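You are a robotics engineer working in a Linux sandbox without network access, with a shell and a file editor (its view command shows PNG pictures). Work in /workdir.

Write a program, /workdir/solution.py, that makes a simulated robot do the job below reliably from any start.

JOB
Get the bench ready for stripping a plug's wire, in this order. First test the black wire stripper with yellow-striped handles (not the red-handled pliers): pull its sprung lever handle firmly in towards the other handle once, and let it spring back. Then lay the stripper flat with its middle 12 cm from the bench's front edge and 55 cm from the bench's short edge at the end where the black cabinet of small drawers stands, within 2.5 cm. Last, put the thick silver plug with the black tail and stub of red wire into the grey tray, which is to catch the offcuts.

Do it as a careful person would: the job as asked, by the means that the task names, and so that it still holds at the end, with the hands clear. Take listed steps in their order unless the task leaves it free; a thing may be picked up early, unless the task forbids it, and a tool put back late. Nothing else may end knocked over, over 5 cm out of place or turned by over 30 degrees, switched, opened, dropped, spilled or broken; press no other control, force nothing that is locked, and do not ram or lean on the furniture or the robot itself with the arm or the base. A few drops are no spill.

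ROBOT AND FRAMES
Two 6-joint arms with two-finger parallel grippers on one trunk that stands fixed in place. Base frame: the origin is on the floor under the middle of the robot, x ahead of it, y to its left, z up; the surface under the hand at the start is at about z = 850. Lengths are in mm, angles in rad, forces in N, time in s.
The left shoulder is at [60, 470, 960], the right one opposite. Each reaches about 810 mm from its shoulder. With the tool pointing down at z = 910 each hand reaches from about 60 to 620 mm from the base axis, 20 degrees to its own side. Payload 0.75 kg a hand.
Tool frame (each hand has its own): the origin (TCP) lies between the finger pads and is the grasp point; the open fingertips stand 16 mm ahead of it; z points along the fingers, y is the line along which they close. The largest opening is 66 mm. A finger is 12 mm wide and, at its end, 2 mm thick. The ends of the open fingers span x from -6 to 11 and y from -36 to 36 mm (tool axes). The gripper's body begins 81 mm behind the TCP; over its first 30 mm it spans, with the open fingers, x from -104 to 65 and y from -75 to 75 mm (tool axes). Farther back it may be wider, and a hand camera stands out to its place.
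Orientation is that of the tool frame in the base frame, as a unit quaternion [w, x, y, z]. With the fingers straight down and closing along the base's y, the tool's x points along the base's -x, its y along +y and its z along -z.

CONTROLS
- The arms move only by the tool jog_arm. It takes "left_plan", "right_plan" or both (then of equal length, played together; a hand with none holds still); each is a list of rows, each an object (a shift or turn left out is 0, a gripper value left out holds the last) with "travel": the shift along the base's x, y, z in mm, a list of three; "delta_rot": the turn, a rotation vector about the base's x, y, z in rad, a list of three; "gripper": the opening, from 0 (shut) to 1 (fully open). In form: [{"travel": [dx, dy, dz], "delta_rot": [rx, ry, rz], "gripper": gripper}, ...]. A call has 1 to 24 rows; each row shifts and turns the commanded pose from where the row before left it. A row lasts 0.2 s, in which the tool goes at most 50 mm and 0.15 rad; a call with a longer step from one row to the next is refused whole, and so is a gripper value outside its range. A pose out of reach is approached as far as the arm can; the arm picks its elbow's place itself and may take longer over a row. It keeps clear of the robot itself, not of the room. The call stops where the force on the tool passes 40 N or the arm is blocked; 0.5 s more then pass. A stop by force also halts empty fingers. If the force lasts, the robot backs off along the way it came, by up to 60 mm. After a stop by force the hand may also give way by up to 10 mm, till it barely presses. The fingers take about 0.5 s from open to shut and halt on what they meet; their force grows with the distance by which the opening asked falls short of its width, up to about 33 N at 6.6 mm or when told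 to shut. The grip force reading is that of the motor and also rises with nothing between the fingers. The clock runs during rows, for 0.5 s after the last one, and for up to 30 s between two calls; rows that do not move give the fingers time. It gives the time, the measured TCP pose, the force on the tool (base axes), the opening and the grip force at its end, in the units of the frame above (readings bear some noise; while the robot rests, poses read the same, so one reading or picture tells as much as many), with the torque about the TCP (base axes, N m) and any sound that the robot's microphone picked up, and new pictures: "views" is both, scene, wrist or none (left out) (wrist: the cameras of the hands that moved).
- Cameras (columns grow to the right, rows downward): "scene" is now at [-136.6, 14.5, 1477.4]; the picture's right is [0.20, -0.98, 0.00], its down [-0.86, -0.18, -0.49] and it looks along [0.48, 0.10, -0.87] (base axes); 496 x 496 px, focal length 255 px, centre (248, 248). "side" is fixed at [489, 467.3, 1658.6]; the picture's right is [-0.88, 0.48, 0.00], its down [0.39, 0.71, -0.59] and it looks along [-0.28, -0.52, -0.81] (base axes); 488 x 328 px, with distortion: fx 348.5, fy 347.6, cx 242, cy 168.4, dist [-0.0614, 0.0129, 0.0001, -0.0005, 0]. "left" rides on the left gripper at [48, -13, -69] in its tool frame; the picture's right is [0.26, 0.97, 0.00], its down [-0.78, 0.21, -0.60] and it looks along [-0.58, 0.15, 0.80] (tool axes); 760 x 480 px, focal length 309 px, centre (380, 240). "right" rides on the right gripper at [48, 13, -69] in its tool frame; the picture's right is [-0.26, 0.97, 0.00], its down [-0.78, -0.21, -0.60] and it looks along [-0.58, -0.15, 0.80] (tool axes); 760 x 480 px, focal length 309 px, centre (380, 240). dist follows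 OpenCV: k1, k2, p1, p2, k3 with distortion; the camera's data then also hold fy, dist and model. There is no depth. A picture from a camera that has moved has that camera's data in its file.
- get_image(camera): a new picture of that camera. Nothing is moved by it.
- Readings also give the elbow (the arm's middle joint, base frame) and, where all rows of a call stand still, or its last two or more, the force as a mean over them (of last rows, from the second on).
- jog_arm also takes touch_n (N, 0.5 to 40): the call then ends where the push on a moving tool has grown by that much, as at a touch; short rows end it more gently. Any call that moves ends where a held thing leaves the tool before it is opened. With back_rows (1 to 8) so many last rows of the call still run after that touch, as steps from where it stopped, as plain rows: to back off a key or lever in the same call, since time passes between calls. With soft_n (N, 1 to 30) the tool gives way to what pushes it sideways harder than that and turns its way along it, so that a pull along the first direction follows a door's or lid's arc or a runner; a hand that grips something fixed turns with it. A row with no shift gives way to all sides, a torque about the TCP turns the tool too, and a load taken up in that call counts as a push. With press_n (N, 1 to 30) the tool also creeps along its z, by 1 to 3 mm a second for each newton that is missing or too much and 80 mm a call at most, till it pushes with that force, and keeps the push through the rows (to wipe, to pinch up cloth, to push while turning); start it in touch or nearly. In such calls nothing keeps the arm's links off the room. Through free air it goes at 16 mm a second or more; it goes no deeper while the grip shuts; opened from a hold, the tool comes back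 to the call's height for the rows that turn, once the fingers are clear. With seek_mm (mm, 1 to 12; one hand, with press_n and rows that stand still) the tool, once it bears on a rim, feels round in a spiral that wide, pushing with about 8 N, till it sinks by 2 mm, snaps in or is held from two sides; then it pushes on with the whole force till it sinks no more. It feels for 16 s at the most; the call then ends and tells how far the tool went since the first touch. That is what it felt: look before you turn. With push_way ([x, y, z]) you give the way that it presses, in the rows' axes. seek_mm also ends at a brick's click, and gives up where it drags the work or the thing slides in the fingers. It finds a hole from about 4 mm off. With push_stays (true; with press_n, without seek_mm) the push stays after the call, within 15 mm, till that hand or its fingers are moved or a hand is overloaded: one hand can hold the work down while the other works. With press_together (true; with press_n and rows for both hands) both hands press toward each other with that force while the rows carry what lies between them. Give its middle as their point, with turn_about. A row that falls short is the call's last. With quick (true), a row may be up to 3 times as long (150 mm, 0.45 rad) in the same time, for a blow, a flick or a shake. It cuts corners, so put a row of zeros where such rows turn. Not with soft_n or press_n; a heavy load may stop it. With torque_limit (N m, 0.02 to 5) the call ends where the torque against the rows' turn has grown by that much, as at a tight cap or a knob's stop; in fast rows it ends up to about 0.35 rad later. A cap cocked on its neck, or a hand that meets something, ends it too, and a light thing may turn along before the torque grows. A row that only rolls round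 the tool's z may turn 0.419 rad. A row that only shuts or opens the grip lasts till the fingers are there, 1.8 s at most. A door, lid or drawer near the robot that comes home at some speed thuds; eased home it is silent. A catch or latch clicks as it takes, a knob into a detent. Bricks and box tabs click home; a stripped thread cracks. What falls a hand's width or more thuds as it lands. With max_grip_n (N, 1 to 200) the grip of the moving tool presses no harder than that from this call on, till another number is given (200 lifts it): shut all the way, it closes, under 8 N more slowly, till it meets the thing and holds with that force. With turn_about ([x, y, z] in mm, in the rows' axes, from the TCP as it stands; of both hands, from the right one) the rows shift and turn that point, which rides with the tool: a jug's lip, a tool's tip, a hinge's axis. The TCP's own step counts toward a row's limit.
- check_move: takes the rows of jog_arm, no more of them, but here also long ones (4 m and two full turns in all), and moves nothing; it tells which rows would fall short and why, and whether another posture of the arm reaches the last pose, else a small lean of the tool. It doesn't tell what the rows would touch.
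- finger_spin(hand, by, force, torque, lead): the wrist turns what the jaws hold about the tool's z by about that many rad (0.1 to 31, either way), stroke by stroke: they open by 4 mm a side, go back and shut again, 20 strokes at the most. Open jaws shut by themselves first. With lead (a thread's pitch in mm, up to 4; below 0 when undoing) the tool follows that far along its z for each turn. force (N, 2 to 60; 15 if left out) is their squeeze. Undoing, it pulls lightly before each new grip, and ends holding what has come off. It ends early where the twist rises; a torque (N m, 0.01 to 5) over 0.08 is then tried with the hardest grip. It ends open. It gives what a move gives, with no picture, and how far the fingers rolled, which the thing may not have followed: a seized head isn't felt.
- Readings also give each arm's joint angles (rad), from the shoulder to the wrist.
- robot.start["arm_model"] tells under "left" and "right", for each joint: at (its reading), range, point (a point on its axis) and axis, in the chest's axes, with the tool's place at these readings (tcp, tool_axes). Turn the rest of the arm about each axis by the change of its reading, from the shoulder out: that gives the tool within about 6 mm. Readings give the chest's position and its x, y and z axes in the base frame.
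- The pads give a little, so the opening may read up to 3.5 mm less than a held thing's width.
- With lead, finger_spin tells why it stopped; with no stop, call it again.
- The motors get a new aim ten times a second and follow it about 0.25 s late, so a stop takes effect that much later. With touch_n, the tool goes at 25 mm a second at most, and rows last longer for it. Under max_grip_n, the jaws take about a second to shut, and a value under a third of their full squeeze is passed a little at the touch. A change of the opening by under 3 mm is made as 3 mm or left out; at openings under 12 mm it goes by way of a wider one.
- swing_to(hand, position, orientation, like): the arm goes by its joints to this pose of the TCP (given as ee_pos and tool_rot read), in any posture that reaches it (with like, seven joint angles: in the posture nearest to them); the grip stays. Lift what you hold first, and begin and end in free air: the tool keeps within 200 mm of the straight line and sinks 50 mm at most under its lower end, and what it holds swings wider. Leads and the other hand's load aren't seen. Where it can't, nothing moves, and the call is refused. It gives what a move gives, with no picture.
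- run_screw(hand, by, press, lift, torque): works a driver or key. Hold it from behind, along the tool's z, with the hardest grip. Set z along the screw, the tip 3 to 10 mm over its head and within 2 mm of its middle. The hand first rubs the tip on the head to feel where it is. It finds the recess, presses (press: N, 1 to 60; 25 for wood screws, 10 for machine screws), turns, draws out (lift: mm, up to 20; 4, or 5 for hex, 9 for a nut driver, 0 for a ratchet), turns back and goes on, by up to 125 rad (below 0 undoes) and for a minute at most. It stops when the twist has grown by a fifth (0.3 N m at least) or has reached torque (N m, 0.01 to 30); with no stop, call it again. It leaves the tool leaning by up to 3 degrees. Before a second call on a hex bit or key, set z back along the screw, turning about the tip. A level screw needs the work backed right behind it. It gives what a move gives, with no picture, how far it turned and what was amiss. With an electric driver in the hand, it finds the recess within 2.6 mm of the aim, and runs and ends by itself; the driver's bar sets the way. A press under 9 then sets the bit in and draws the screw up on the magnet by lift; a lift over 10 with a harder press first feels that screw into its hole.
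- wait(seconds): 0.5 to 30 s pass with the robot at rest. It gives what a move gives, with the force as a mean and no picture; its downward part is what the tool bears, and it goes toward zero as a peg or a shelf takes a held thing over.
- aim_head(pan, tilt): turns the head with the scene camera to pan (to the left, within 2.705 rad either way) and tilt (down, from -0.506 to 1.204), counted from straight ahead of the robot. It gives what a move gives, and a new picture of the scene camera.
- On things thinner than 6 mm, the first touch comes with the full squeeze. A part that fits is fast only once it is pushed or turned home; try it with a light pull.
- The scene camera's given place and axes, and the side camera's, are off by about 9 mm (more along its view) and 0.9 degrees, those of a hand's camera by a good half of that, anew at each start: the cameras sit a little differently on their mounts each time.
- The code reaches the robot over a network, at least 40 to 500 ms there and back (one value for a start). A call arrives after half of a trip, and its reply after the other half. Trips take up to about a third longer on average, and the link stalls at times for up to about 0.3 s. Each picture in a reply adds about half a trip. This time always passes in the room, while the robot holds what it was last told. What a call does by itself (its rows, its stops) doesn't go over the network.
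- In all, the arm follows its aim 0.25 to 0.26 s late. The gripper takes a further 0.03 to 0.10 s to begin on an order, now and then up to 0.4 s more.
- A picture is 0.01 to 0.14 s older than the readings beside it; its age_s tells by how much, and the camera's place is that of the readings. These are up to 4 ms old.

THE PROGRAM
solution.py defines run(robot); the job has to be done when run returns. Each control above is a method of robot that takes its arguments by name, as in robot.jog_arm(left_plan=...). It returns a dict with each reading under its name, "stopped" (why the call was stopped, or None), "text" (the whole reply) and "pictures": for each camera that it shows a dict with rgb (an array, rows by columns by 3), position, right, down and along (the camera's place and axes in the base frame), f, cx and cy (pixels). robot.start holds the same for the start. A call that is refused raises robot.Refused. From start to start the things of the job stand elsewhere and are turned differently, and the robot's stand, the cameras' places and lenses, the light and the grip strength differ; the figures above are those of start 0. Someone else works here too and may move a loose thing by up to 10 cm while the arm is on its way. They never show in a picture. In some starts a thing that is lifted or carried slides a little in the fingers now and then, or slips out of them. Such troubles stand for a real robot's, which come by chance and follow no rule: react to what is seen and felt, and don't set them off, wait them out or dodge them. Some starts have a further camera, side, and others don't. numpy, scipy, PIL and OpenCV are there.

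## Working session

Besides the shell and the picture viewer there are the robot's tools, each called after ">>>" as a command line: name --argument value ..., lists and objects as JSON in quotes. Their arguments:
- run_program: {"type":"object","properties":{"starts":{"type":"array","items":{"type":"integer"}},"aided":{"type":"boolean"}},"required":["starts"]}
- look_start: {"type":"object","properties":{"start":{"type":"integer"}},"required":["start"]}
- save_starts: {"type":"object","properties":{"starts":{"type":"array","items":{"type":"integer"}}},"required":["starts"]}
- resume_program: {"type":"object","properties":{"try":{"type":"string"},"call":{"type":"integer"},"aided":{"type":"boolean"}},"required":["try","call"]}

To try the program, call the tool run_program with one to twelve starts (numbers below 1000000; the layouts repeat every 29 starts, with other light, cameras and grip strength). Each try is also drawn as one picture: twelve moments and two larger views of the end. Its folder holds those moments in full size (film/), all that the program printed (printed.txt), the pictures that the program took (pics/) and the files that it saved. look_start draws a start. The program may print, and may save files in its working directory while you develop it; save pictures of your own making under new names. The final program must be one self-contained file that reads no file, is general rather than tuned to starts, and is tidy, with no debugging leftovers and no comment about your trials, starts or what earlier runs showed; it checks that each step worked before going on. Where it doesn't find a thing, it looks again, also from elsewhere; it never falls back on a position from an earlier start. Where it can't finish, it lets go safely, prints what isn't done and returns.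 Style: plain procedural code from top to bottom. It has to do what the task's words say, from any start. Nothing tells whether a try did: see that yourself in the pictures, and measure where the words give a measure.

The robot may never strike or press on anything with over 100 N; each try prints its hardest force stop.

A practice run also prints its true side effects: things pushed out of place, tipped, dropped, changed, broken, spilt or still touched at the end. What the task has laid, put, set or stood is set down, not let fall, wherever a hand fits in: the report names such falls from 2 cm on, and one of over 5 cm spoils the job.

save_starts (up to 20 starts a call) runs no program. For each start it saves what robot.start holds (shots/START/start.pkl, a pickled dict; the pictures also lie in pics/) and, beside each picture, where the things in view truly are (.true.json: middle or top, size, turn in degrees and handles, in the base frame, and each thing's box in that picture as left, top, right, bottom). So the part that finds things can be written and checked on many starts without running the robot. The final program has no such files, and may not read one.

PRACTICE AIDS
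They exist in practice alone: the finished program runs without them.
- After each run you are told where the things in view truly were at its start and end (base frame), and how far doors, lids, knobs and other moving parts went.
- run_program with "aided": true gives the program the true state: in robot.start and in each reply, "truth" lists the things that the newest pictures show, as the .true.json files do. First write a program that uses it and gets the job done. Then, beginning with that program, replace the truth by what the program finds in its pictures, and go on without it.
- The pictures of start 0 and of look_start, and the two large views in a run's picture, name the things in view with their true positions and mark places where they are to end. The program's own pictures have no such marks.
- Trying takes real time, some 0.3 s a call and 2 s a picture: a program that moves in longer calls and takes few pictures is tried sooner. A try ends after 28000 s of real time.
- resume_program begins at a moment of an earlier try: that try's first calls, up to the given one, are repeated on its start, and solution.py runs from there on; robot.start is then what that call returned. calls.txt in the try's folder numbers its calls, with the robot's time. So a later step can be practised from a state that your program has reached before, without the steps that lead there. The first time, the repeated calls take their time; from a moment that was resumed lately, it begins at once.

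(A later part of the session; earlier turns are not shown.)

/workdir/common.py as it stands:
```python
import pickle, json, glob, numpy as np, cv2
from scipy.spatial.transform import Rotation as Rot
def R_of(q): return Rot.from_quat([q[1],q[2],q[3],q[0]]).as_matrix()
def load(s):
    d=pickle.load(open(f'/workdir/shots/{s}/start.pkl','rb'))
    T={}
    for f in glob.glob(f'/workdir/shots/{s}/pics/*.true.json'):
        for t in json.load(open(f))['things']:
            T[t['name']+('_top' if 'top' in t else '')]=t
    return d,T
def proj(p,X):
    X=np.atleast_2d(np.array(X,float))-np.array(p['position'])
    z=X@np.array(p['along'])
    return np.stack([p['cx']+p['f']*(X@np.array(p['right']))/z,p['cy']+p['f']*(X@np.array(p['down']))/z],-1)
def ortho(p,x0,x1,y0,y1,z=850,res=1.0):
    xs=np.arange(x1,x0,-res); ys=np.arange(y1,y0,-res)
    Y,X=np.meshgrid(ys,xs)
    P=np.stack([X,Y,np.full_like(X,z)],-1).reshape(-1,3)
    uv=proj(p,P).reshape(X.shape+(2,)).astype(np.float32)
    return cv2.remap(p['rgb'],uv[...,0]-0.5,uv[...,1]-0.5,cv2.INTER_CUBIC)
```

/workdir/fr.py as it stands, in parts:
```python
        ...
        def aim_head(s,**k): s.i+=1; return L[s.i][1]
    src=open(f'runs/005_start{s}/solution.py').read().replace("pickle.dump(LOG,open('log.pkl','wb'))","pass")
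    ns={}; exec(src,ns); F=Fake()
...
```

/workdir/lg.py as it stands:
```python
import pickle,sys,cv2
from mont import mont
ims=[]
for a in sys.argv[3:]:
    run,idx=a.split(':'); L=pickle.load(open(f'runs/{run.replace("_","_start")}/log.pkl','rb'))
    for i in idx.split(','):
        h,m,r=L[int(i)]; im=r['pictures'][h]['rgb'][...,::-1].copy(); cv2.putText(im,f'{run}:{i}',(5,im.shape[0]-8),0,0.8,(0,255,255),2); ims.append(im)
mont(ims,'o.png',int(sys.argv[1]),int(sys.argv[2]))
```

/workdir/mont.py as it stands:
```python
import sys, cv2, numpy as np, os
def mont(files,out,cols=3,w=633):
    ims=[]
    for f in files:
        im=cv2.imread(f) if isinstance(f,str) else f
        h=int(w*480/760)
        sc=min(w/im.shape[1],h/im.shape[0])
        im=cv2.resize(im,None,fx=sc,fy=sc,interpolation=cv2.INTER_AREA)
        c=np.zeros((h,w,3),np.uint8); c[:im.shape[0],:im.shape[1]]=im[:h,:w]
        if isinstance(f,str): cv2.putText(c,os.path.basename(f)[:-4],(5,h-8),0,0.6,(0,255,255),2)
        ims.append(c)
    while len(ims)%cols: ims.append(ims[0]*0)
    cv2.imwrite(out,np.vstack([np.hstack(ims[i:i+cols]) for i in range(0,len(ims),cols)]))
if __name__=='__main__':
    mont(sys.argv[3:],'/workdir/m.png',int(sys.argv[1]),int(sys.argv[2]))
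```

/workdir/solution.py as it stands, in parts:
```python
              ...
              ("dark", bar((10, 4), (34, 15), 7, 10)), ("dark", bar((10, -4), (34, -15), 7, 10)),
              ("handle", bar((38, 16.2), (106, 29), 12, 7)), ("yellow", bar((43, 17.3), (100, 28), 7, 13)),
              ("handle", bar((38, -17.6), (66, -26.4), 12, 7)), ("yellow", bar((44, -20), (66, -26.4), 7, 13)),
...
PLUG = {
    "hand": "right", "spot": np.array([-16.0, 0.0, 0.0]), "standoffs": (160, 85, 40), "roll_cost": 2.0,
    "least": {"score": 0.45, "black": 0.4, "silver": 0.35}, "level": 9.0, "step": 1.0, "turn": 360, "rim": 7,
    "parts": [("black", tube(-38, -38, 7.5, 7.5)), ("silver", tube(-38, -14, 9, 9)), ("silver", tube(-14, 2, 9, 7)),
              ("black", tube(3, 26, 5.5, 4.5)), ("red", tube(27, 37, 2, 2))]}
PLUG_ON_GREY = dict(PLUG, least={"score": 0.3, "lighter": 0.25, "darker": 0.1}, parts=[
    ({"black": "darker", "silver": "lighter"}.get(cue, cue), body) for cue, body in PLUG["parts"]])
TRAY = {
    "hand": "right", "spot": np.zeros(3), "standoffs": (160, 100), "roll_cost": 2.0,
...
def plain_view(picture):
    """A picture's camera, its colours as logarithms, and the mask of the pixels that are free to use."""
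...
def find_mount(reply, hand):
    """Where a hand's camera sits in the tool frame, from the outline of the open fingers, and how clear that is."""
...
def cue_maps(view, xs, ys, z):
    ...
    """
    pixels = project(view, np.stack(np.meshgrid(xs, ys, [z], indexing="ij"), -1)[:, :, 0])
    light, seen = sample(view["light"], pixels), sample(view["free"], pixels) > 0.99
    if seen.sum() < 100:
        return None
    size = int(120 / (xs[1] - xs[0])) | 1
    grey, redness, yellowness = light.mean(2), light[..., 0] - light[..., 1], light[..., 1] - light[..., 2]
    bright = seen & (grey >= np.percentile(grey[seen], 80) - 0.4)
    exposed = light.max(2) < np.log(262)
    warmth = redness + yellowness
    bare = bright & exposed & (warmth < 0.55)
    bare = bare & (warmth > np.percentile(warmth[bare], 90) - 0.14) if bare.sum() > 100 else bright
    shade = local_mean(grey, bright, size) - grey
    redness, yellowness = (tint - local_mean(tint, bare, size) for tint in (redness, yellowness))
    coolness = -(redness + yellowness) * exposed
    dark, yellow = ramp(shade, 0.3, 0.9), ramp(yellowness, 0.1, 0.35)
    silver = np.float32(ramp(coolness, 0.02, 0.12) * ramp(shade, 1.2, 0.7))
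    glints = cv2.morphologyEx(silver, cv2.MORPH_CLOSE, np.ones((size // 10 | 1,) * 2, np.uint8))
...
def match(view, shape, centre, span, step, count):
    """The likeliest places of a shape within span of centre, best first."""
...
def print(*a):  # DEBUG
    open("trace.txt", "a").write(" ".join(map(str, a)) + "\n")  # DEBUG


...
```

View /workdir/o.png

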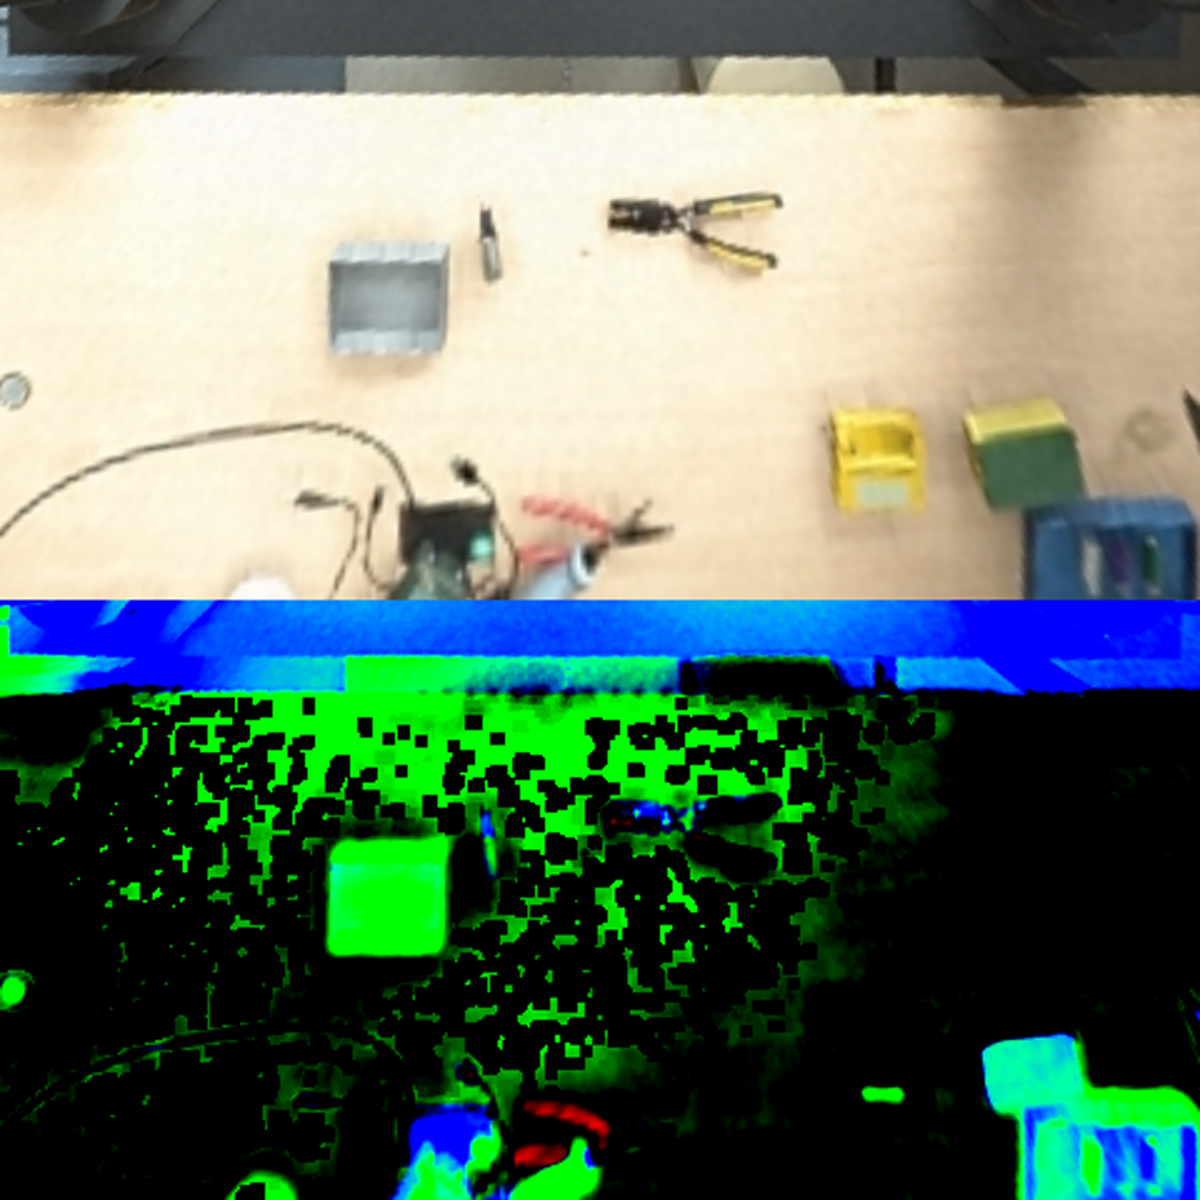

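```bash
cd /workdir && python - <<'E'
s=open('solution.py').read()
s=s.replace("    exposed = light.max(2) < np.log(262)\n","    exposed = light.max(2) < np.log(255)\n")
s=s.replace('''PLUG_ON_GREY = dict(PLUG, least={"score": 0.3, "lighter": 0.25, "darker": 0.1}, parts=[
    ({"black": "darker", "silver": "lighter"}.get(cue, cue), body) for cue, body in PLUG["parts"]])
''','''PLUG["afar"] = dict(PLUG, parts=[("dark" if cue == "black" else "shaded", body) for cue, body in PLUG["parts"][:-1]])
PLUG_ON_GREY = dict(PLUG, least={"score": 0.3, "lighter": 0.3, "darker": 0.2}, parts=[
    ({"black": "darker", "silver": "lighter"}.get(cue, cue), body) for cue, body in PLUG["parts"]])
''')
s=s.replace('"handle"','"shaded"').replace('"least": {"score": 0.45, "black": 0.4, "silver": 0.35}','"least": {"score": 0.37, "black": 0.3, "silver": 0.35}')
open('solution.py','w').write(s)
E
cat > t14.py <<'E'
from t10 import *
from common import load
def top(v,sh,fr,c,n=4):
    F=match(v,sh,(fr+190,0),(190,520),2.5,n); return [('*' if np.linalg.norm((f['origin']-c)[:2])<45 else '')+f"{f['score']:.2f}" for f in F]
for s in range(40):
    d,T=load(s); fr=T['workbench front strip_top']['top'][0]-140; v=plain_view(d['pictures']['scene']); c=np.array(T['xlr plug']['centre'])
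    print(s,top(v,PLUG['afar'],fr,c),top(v,PLUG,fr,c))
for f in glob.glob('runs/00[567]*/log.pkl'):
    s=int(re.findall(r'start(\d+)',f)[0]); d,T=load(s); fr=T['workbench front strip_top']['top'][0]-140; c=np.array(T['xlr plug']['centre'])
    R=[l[-1] for l in pickle.load(open(f,'rb')) if 'scene' in l[-1]['pictures']]; v=plain_view(R[-1]['pictures']['scene'])
    print(f,top(v,PLUG['afar'],fr,c),top(v,PLUG,fr,c))
E
python t14.py;  python t12.py | cut -c1-110 | awk '{ if ($3 ~ /0\.[0-5]/) print}'
```

```text
0 ['0.53', '0.50', '0.50', '0.46'] ['*0.36', '0.16', '0.15', '0.14']
1 ['0.55', '0.52', '0.46', '0.46'] ['*0.35', '0.15', '0.15', '0.14']
2 ['0.49', '0.47', '0.46', '0.45'] ['*0.31', '0.15', '0.12', '0.09']
3 ['0.58', '0.54', '0.52', '0.52'] ['*0.43', '0.19', '0.18', '0.15']
4 ['0.51', '0.50', '0.45', '0.44'] ['*0.38', '0.24', '0.18', '0.17']
5 ['0.56', '0.50', '0.48', '0.47'] ['*0.35', '0.23', '0.21', '0.13']
6 ['*0.59', '0.58', '0.57', '0.54'] ['*0.36', '0.20', '0.18', '0.13']
7 ['0.59', '0.56', '0.50', '0.50'] ['0.28', '0.24', '0.24', '0.23']
8 ['0.53', '0.53', '0.51', '0.51'] ['0.27', '*0.21', '0.15', '0.14']
9 ['0.56', '*0.53', '0.51', '0.49'] ['0.22', '0.19', '*0.17', '0.11']
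10 ['0.59', '0.54', '0.51', '0.46'] ['*0.43', '0.19', '0.18', '0.14']
11 ['0.55', '0.49', '0.47', '0.45'] ['*0.41', '0.16', '0.16', '0.15']
12 ['*0.57', '0.51', '0.50', '0.49'] ['*0.37', '0.16', '0.14', '0.13']
13 ['0.52', '0.47', '0.47', '0.46'] ['*0.32', '0.24', '0.21', '0.18']
14 ['*0.59', '0.51', '0.50', '0.47'] ['*0.32', '0.25', '0.16', '0.14']
15 ['0.56', '0.56', '0.55', '0.53'] ['*0.44', '0.22', '0.22', '0.22']
16 ['0.55', '0.50', '0.49', '*0.47'] ['*0.32', '0.26', '0.23', '0.18']
17 ['*0.59', '0.56', '0.53', '0.53'] ['0.23', '0.21', '0.20', '0.19']
18 ['0.57', '0.49', '0.47', '0.46'] ['*0.37', '0.28', '0.12', '0.11']
19 ['0.48', '0.47', '0.44', '0.43'] ['*0.22', '0.16', '0.14', '0.12']
20 ['*0.64', '0.57', '0.52', '0.49'] ['*0.37', '0.21', '0.17', '0.17']
21 ['0.57', '*0.52', '0.51', '0.50'] ['*0.30', '0.25', '0.24', '0.22']
22 ['0.52', '0.48', '0.47', '0.46'] ['*0.33', '0.18', '0.16', '0.12']
23 ['0.52', '*0.50', '0.48', '0.48'] ['*0.19', '0.12', '0.11', '0.10']
24 ['0.54', '*0.51', '0.51', '0.49'] ['0.22', '0.18', '0.17', '0.15']
25 ['*0.60', '0.59', '0.53', '0.52'] ['*0.41', '0.15', '0.13', '0.11']
26 ['0.57', '0.47', '0.47', '0.47'] ['0.25', '*0.20', '0.16', '0.12']
27 ['0.53', '0.52', '0.48', '0.45'] ['0.28', '*0.24', '0.20', '0.19']
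28 ['0.61', '0.58', '0.53', '0.49'] ['*0.30', '0.15', '0.14', '0.11']
29 ['0.49', '0.48', '*0.47', '0.45'] ['*0.23', '0.17', '0.17', '0.16']
30 ['0.58', '0.49', '0.49', '0.48'] ['*0.45', '0.17', '0.10', '0.10']
31 ['0.55', '*0.55', '0.51', '0.49'] ['*0.33', '0.17', '0.17', '0.15']
32 ['0.49', '0.48', '0.48', '0.44'] ['*0.40', '0.19', '0.17', '0.16']
33 ['0.52', '0.50', '0.48', '0.48'] ['*0.38', '0.20', '0.18', '0.18']
34 ['0.49', '0.46', '*0.46', '0.46'] ['0.18', '0.14', '0.10', '0.09']
35 ['0.56', '0.50', '0.49', '0.49'] ['*0.39', '0.16', '0.15', '*0.11']
36 ['*0.54', '0.51', '0.48', '0.48'] ['0.25', '*0.21', '0.15', '0.14']
37 ['0.55', '0.49', '0.48', '0.47'] ['*0.39', '0.19', '0.16', '0.14']
38 ['0.52', '0.45', '0.44', '0.43'] ['*0.27', '0.17', '0.14', '0.12']
39 ['0.52', '0.50', '0.48', '0.48'] ['*0.38', '0.18', '0.18', '0.17']
runs/007_start8/log.pkl ['0.53', '*0.51', '0.47', '0.46'] ['*0.44', '0.19', '0.19', '0.15']
runs/007_start14/log.pkl ['*0.56', '0.47', '0.37', '0.31'] ['*0.31', '0.20', '0.16', '0.14']
runs/005_start8/log.pkl ['0.52', '*0.51', '0.47', '0.47'] ['*0.45', '0.23', '0.19', '0.18']
runs/006_start3/log.pkl ['0.51', '0.50', '0.49', '*0.44'] ['*0.41', '0.20', '0.19', '0.16']
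runs/005_start3/log.pkl ['0.51', '0.49', '*0.46', '0.45'] ['*0.43', '0.20', '0.20', '0.14']
runs/007_start24/log.pkl ['0.54', '0.53', '0.52', '*0.43'] ['*0.40', '0.24', '0.23', '0.22']
runs/005_start12/log.pkl ['*0.59', '0.55', '0.49', '0.49'] ['*0.40', '0.15', '0.13', '0.10']
runs/005_start0/log.pkl ['0.49', '0.45', '0.43', '0.35'] ['*0.38', '0.17', '0.17', '0.15']
runs/007_start12/log.pkl ['*0.55', '0.54', '0.50', '0.43'] ['*0.39', '0.14', '0.13', '0.13']
007_24:19 -1.1 (0.49, [-12, -15], 4, [0.54, 0.31, 0.63]) (0.31, [-13, -38], 8, [0.4, -0.0, 0.52]) 
007_24:20 -1.2 (0.49, [-8, -15], 4, [0.51, 0.37, 0.59]) (0.32, [-8, -36], 4, [0.45, -0.0, 0.51]) 
007_24:21 -1.0 (0.52, [-11, -15], 4, [0.59, 0.36, 0.62]) (0.3, [-12, -38], 8, [0.39, -0.0, 0.52]) 
007_24:22 -1.1 (0.52, [-8, -15], 4, [0.57, 0.37, 0.62]) (0.31, [-9, -38], 8, [0.4, -0.0, 0.53]) 
007_24:23 -1.8 (0.43, [-3, -10], 0, [0.67, -0.0, 0.62]) (0.31, [-6, -35], 0, [0.52, -0.01, 0.4]) 
007_24:24 -1.6 (0.45, [-5, -16], 4, [0.43, 0.38, 0.55]) (0.3, [-4, -35], 8, [0.46, -0.0, 0.44]) 
007_24:25 -2.3 (0.38, [-1, -7], 4, [0.66, -0.01, 0.49]) (0.26, [-1, -32], 4, [0.51, -0.02, 0.29]) 
5 -0.5 (0.51, [-13, 3], 0, [0.69, -0.0, 0.83]) (0.21, [-27, 32], -4, [0.04, -0.06, 0.66]) 
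7 -0.9 (0.47, [-8, -3], 0, [0.4, 0.5, 0.5]) (0.21, [-32, -5], 0, [0.3, -0.02, 0.33]) 
18 -0.3 (0.59, [6, 18], 4, [0.8, 0.08, 0.9]) (0.17, [6, 40], -20, [0.02, -0.08, 0.56]) 
23 -1.0 (0.46, [-30, 4], 4, [0.5, 0.18, 0.72]) (0.22, [-40, 3], 0, [0.35, -0.02, 0.32]) 
34 -0.5 (0.51, [-15, 3], 0, [0.67, -0.01, 0.88]) (0.21, [-26, 33], -16, [-0.03, -0.07, 0.71]) 
36 -0.8 (0.57, [-3, -4], 0, [0.57, 0.24, 0.89]) (0.29, [-32, -6], 0, [0.21, -0.02, 0.68]) 
38 -0.5 (0.57, [5, -24], 0, [0.77, 0.14, 0.81]) (0.26, [-25, -26], -4, [0.17, -0.04, 0.64]) 
```

```bash
cd /workdir && sed -i '/^PLUG\["afar"\]/d' solution.py && cat > t15.py <<'E'
from t10 import *
for f in sorted(glob.glob('runs/007*/log.pkl')):
    L=pickle.load(open(f,'rb'))
    for hand in ('left','right'):
        o=[]
        for h,m,r in L:
            if h==hand and r[h+'_opening']>64:
                t=time.time(); mm,c=find_mount(r,h); o.append((mm-m).tolist()+[c])
        o=np.array(o); print(f[5:16],hand,'mean',o.mean(0).round(2),'maxdev',np.abs(o[:,:3]).max(0).round(1),'best',o[o[:,3].argmax()].round(2),'minc',o[:,3].min().round(2),round(time.time()-t,2))
E
python t15.py; awk '/scene/{n++} n<3' runs/007_start12/trace.txt | cut -c1-140 | grep -v "look\|see"
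```

```text
007_start12 left mean [ 0.    0.02 -0.18  0.53] maxdev [0.3 0.3 0.6] best [-0.17  0.1   0.04  0.59] minc 0.35 0.09
007_start12 right mean [ 0.01 -0.17 -0.26  0.55] maxdev [0.1 0.3 0.5] best [-0.07 -0.12 -0.23  0.59] minc 0.48 0.1
007_start14 left mean [ 0.24  0.11 -0.02  0.63] maxdev [0.4 0.3 0.4] best [0.09 0.2  0.13 0.71] minc 0.46 0.11
007_start14 right mean [-0.14 -0.17 -1.26  0.37] maxdev [0.7 0.4 1.8] best [-0.56 -0.11 -1.79  0.41] minc 0.33 0.09
007_start24 left mean [ 0.79 -0.66 -1.29  0.4 ] maxdev [ 6.8  6.4 12.8] best [0.06 0.05 0.04 0.56] minc 0.33 0.1
007_start24 right mean [-0.09  0.12 -0.13  0.54] maxdev [0.2 0.2 0.3] best [-0.07 -0.   -0.19  0.56] minc 0.5 0.09
007_start8/ left mean [-0.06 -0.17  0.06  0.55] maxdev [0.9 0.5 2.4] best [-0.09 -0.05  0.13  0.59] minc 0.49 0.1
007_start8/ right mean [-0.01 -0.12 -0.02  0.59] maxdev [0.2 0.2 0.1] best [ 0.12 -0.17  0.04  0.62] minc 0.56 0.09
l t3 [ 312.7  444.6 1074.2] [ 0. -1.  0.] err [ 2.6 -1.8  4.2] w404 F12 Fz5 o65.9 g0  
r t5 [ 313.1 -444.4 1071. ] [-0.  1.  0.] err [3.  2.2 1. ] w403 F15 Fz5 o65.9 g0  
  scene 0
  edge 3.1 236.0 0.75 236.0 0.75
  edge 1.6 568.0 0.61 568.0 0.61
  scene 1
  guess [469. 178.] 0.72
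l t13 [ 486.3  282.1 1026.7] [-100.   -1.   -5.] err [-2.8  3.3  0.9] w535 F20 Fz-7 o65.9 g0  
  fit 1.0 [445.3 175.  853.1] [78.5  1.4  0.4]
l t16 [462.8 248.3 958.2] [-102.    0.   -1.] err [ 0.2 -0.8  4.6] w499 F6 Fz6 o65.9 g0  
  fit 1.0 [449.4 177.5 850.3] [79.2  1.3 -0. ]
l t19 [464.1 242.9 901.9] [-101.   -0.    0.] err [0.2 1.  0.6] w485 F7 Fz6 o65.9 g0  
l t23 [ 467.5  263.3 1004.6] [-101.   -2.    1.] err [ -1.1  -3.2 -21.7] w525 F7 Fz-7 o65.9 g0  
  fit 0.78 [499.6 256.8 848.3] [140.8   0.5  -2.8]
l t27 [ 434.4  315.2 1035.4] [-40.   2.   1.] err [ 3.8 -0.8  8.1] w491 F18 Fz4 o65.9 g0  
  fit 1.0 [497.9 256.3 845.8] [141.1   0.5  -2.6]
l t31 [437.3 307.7 962.9] [-39.   1.  -2.] err [-2.8  2.  13.3] w452 F6 Fz6 o65.9 g0  
  fit 1.0 [501.7 257.5 845.6] [141.4   0.4  -2.6]
l t34 [450.4 301.5 899.9] [-38.  -0.   0.] err [-1.1  1.2  0.4] w448 F5 Fz3 o65.9 g0  
  fit 0.94 [504.8 257.8 846.9] [141.6   0.5  -2.6]
l t37 [458.9 297.8 884.5] [-38.  -1.   2.] err [-1.8  2.  -1.5] w460 F16 Fz-1 o65.9 g0  
l t38 [461.8 295.4 884.2] [-38.  -1.   3.] err [ 1.1 -0.4 -0.3] w464 F15 Fz-1 o65.9 g0  
l t39 [462.6 294.7 871. ] [-38.  -0.   2.] err [ 1.9 -1.1  4. ] w461 F7 Fz6 o65.9 g0  
l t40 [461.1 295.1 867.3] [-38.  -0.   2.] err [ 0.4 -0.7  0.3] w459 F9 Fz8 o65.9 g0  
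  fit 0.72 [506.6 258.  847.7] [141.7   0.5  -2.4]
l t45 [460.6 294.4 867. ] [-38.  -0.   2.] err  w458 F11 Fz11 o47.4 g27  ['heardclick, thud']
l t47 [462.3 296.9 867.4] [-38.  -0.   2.] err  w458 F7 Fz4 o65.5 g0  
l t48 [456.8 298.  889.7] [-38.  -1.   5.] err [ -5.5   1.1 -20.3] w468 F9 Fz-9 o65.9 g0  
l t49 [461.6 295.3 909.3] [-38.  -0.   2.] err [-0.7 -1.6 -0.7] w470 F7 Fz-7 o65.9 g0  
  fit 0.94 [505.1 258.3 847.6] [142.6   0.4  -2.7]
l t52 [464.5 294.  948.5] [-38.   0.   2.] err [ 1.8 -1.  -1.5] w486 F8 Fz-8 o65.9 g0  
l t55 [ 485.9  421.3 1165.9] [-18.   1.  -2.] err [ 3.3 -3.  15.9] w585 F26 Fz-16 o7.8 g0  
  fit 0.67 [491.8 250.5 852.7] [141.1   1.7  -0.8]
  edge 1.6 273.5 0.69 273.5 0.69
l t59 [ 456.   308.4 1055.2] [-89.  -2.  -0.] err [ 2.   0.9 -9.7] w524 F19 Fz7 o65.5 g0  
  fit 1.0 [498.  255.6 847.8] [141.8   1.3  -2.3]
  edge 3.1 220.6 0.59 220.6 0.59
shift [-100.58117185 -276.53911126    0.        ]
l t63 [ 427.5  313.6 1026.9] [-39.   1.   2.] err [-0.4 -0.1  0.6] w483 F18 Fz4 o65.5 g0  
  fit 1.0 [498.9 257.1 845.6] [142.2   0.7  -2.6]
l t67 [437.3 306.5 962.6] [-38.   1.  -2.] err [-3.   1.1 13.2] w453 F6 Fz5 o65.5 g0  
  fit 1.0 [502.6 258.2 845.6] [142.6   0.4  -2.8]
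l t70 [451.  300.8 900.2] [-37.   0.   0.] err [-0.6  0.8  0.6] w449 F6 Fz6 o65.5 g0  
  fit 0.94 [505.6 258.5 846.9] [142.8   0.3  -2.6]
l t73 [451.2 300.9 898.1] [-37.   0.   0.] err  w448 F6 Fz6 o27.8 g0  
l t74 [459.4 271.6 885.7] [-26.  -0.  -8.] err [-0.4  0.3 -1.1] w437 F6 Fz3 o27.8 g0  
l t76 [460.  271.1 870.6] [-26.   0.  -9.] err [ 0.2 -0.2  2.8] w430 F6 Fz6 o27.8 g0  
l t77 [459.5 271.3 866.7] [-26.   0.  -8.] err [-0.3  0.  -1.1] w431 F5 Fz2 o27.8 g0  
l t79 [459.  270.8 866.4] [-26.   0.  -8.] err  w430 F6 Fz6 o11.5 g27  
l t80 [454.2 273.4 868.1] [-26.   0.  -6.] err [ -4.8   2.6 -18.3] w432 F9 Fz-9 o11.5 g27  
l t81 [458.7 270.8 884.2] [-27.   0.  -8.] err [-0.3  0.  -2.2] w435 F11 Fz-11 o11.5 g27  
l t85 [363.2  -4.2 897.2] [-26.   1. -10.] err [ 4.8  1.5 13. ] w551 F23 Fz-3 o11.5 g27  
l t87 [360.6  -7.  871.9] [-26.   0.  -9.] err [ 2.2 -1.3  5.5] w548 F6 Fz4 o11.5 g27  
l t88 [357.1  -7.5 867.1] [-27.  -0.  -8.] err [-1.3 -1.8  0.7] w548 F5 Fz4 o11.5 g26  
l t89 [357.4  -6.3 866.7] [-27.   0.  -8.] err [-1.  -0.6  0.3] w548 F16 Fz1 o11.5 g27  
l t90 [357.7  -6.1 866.6] [-26.   0.  -8.] err [-0.7 -0.4  0.2] w548 F6 Fz5 o11.5 g27  
l t92 [357.7  -6.3 866.6] [-26.   0.  -8.] err  w548 F9 Fz-1 o25.5 g0  
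l t93 [356.8  -2.5 888.7] [-26.   2.  -6.] err [ -0.9   3.8 -27.7] w558 F9 Fz-9 o25.5 g0  
l t95 [358.2  -7.  916.2] [-27.   0.  -8.] err [ 0.5 -0.7 -0.2] w561 F9 Fz-9 o25.5 g0  
l t96 [360.1  -8.9 951.8] [-27.   0.  -8.] err [ 1.9 -1.9  1.8] w574 F8 Fz-7 o25.5 g0  
l t99 [ 389.1  280.9 1162.3] [-17.  -1.  -1.] err [ 6.7 -5.2 12.3] w550 F8 Fz-8 o7.0 g0  
  fit 0.67 [381.5 -25.3 847.5] [140.3   1.4  -2.1]
  edge 1.6 558.8 0.71 558.8 0.71
l t104 [ 349.    82.5 1068.6] [-90.   3. -13.] err [-5.1  6.4  9.1] w536 F18 Fz-6 o65.9 g0  
  fit 1.0 [393.2 -19.8 843.4] [140.4   1.   -3.2]
  edge 3.1 113.4 0.76 113.4 0.76
shift [6.63914873 8.83718564 0.        ]
l t109 [ 312.5  442.3 1071.5] [-1.  1.  0.] err [ 2.4 -4.1  1.5] w402 F13 Fz4 o65.9 g0  
```

```bash
cd /workdir && grep -n "look\|o7\.\|o8\." runs/007_start12/trace.txt | grep -A1 "o7\.\|o8\." | cut -c1-100; grep -h -A3 "o[6-9]\.[0-9] " runs/007_start{8,14,24}/trace.txt | grep "look\|fit"; python lg.py 3 620 007_12:9,10,15,16 007_14:7,12
```

```text
52:l t55 [ 485.9  421.3 1165.9] [-18.   1.  -2.] err [ 3.3 -3.  15.9] w585 F26 Fz-16 o7.8 g0  
53:  look 11
--
91:l t99 [ 389.1  280.9 1162.3] [-17.  -1.  -1.] err [ 6.7 -5.2 12.3] w550 F8 Fz-8 o7.0 g0  
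92:  look 16
  look 7
  fit 1.0 [398.4 247.9 843.9] [82.  -1.  -2.2]
  look 12
  fit 1.0 [374.6  35.7 841.4] [81.8 -0.9 -2.4]
  look 7
  fit 1.0 [414.3 273.9 844.3] [81.9 -1.5 -2.4]
  look 12
  fit 1.0 [322.9  81.4 842. ] [81.2 -1.8 -2. ]
  look 7
  fit 1.0 [307.7 210.4 862.3] [83.9 -2.3  2. ]
  look 12
  fit 1.0 [378.3   2.3 867.8] [83.8 -1.9  2.4]
```

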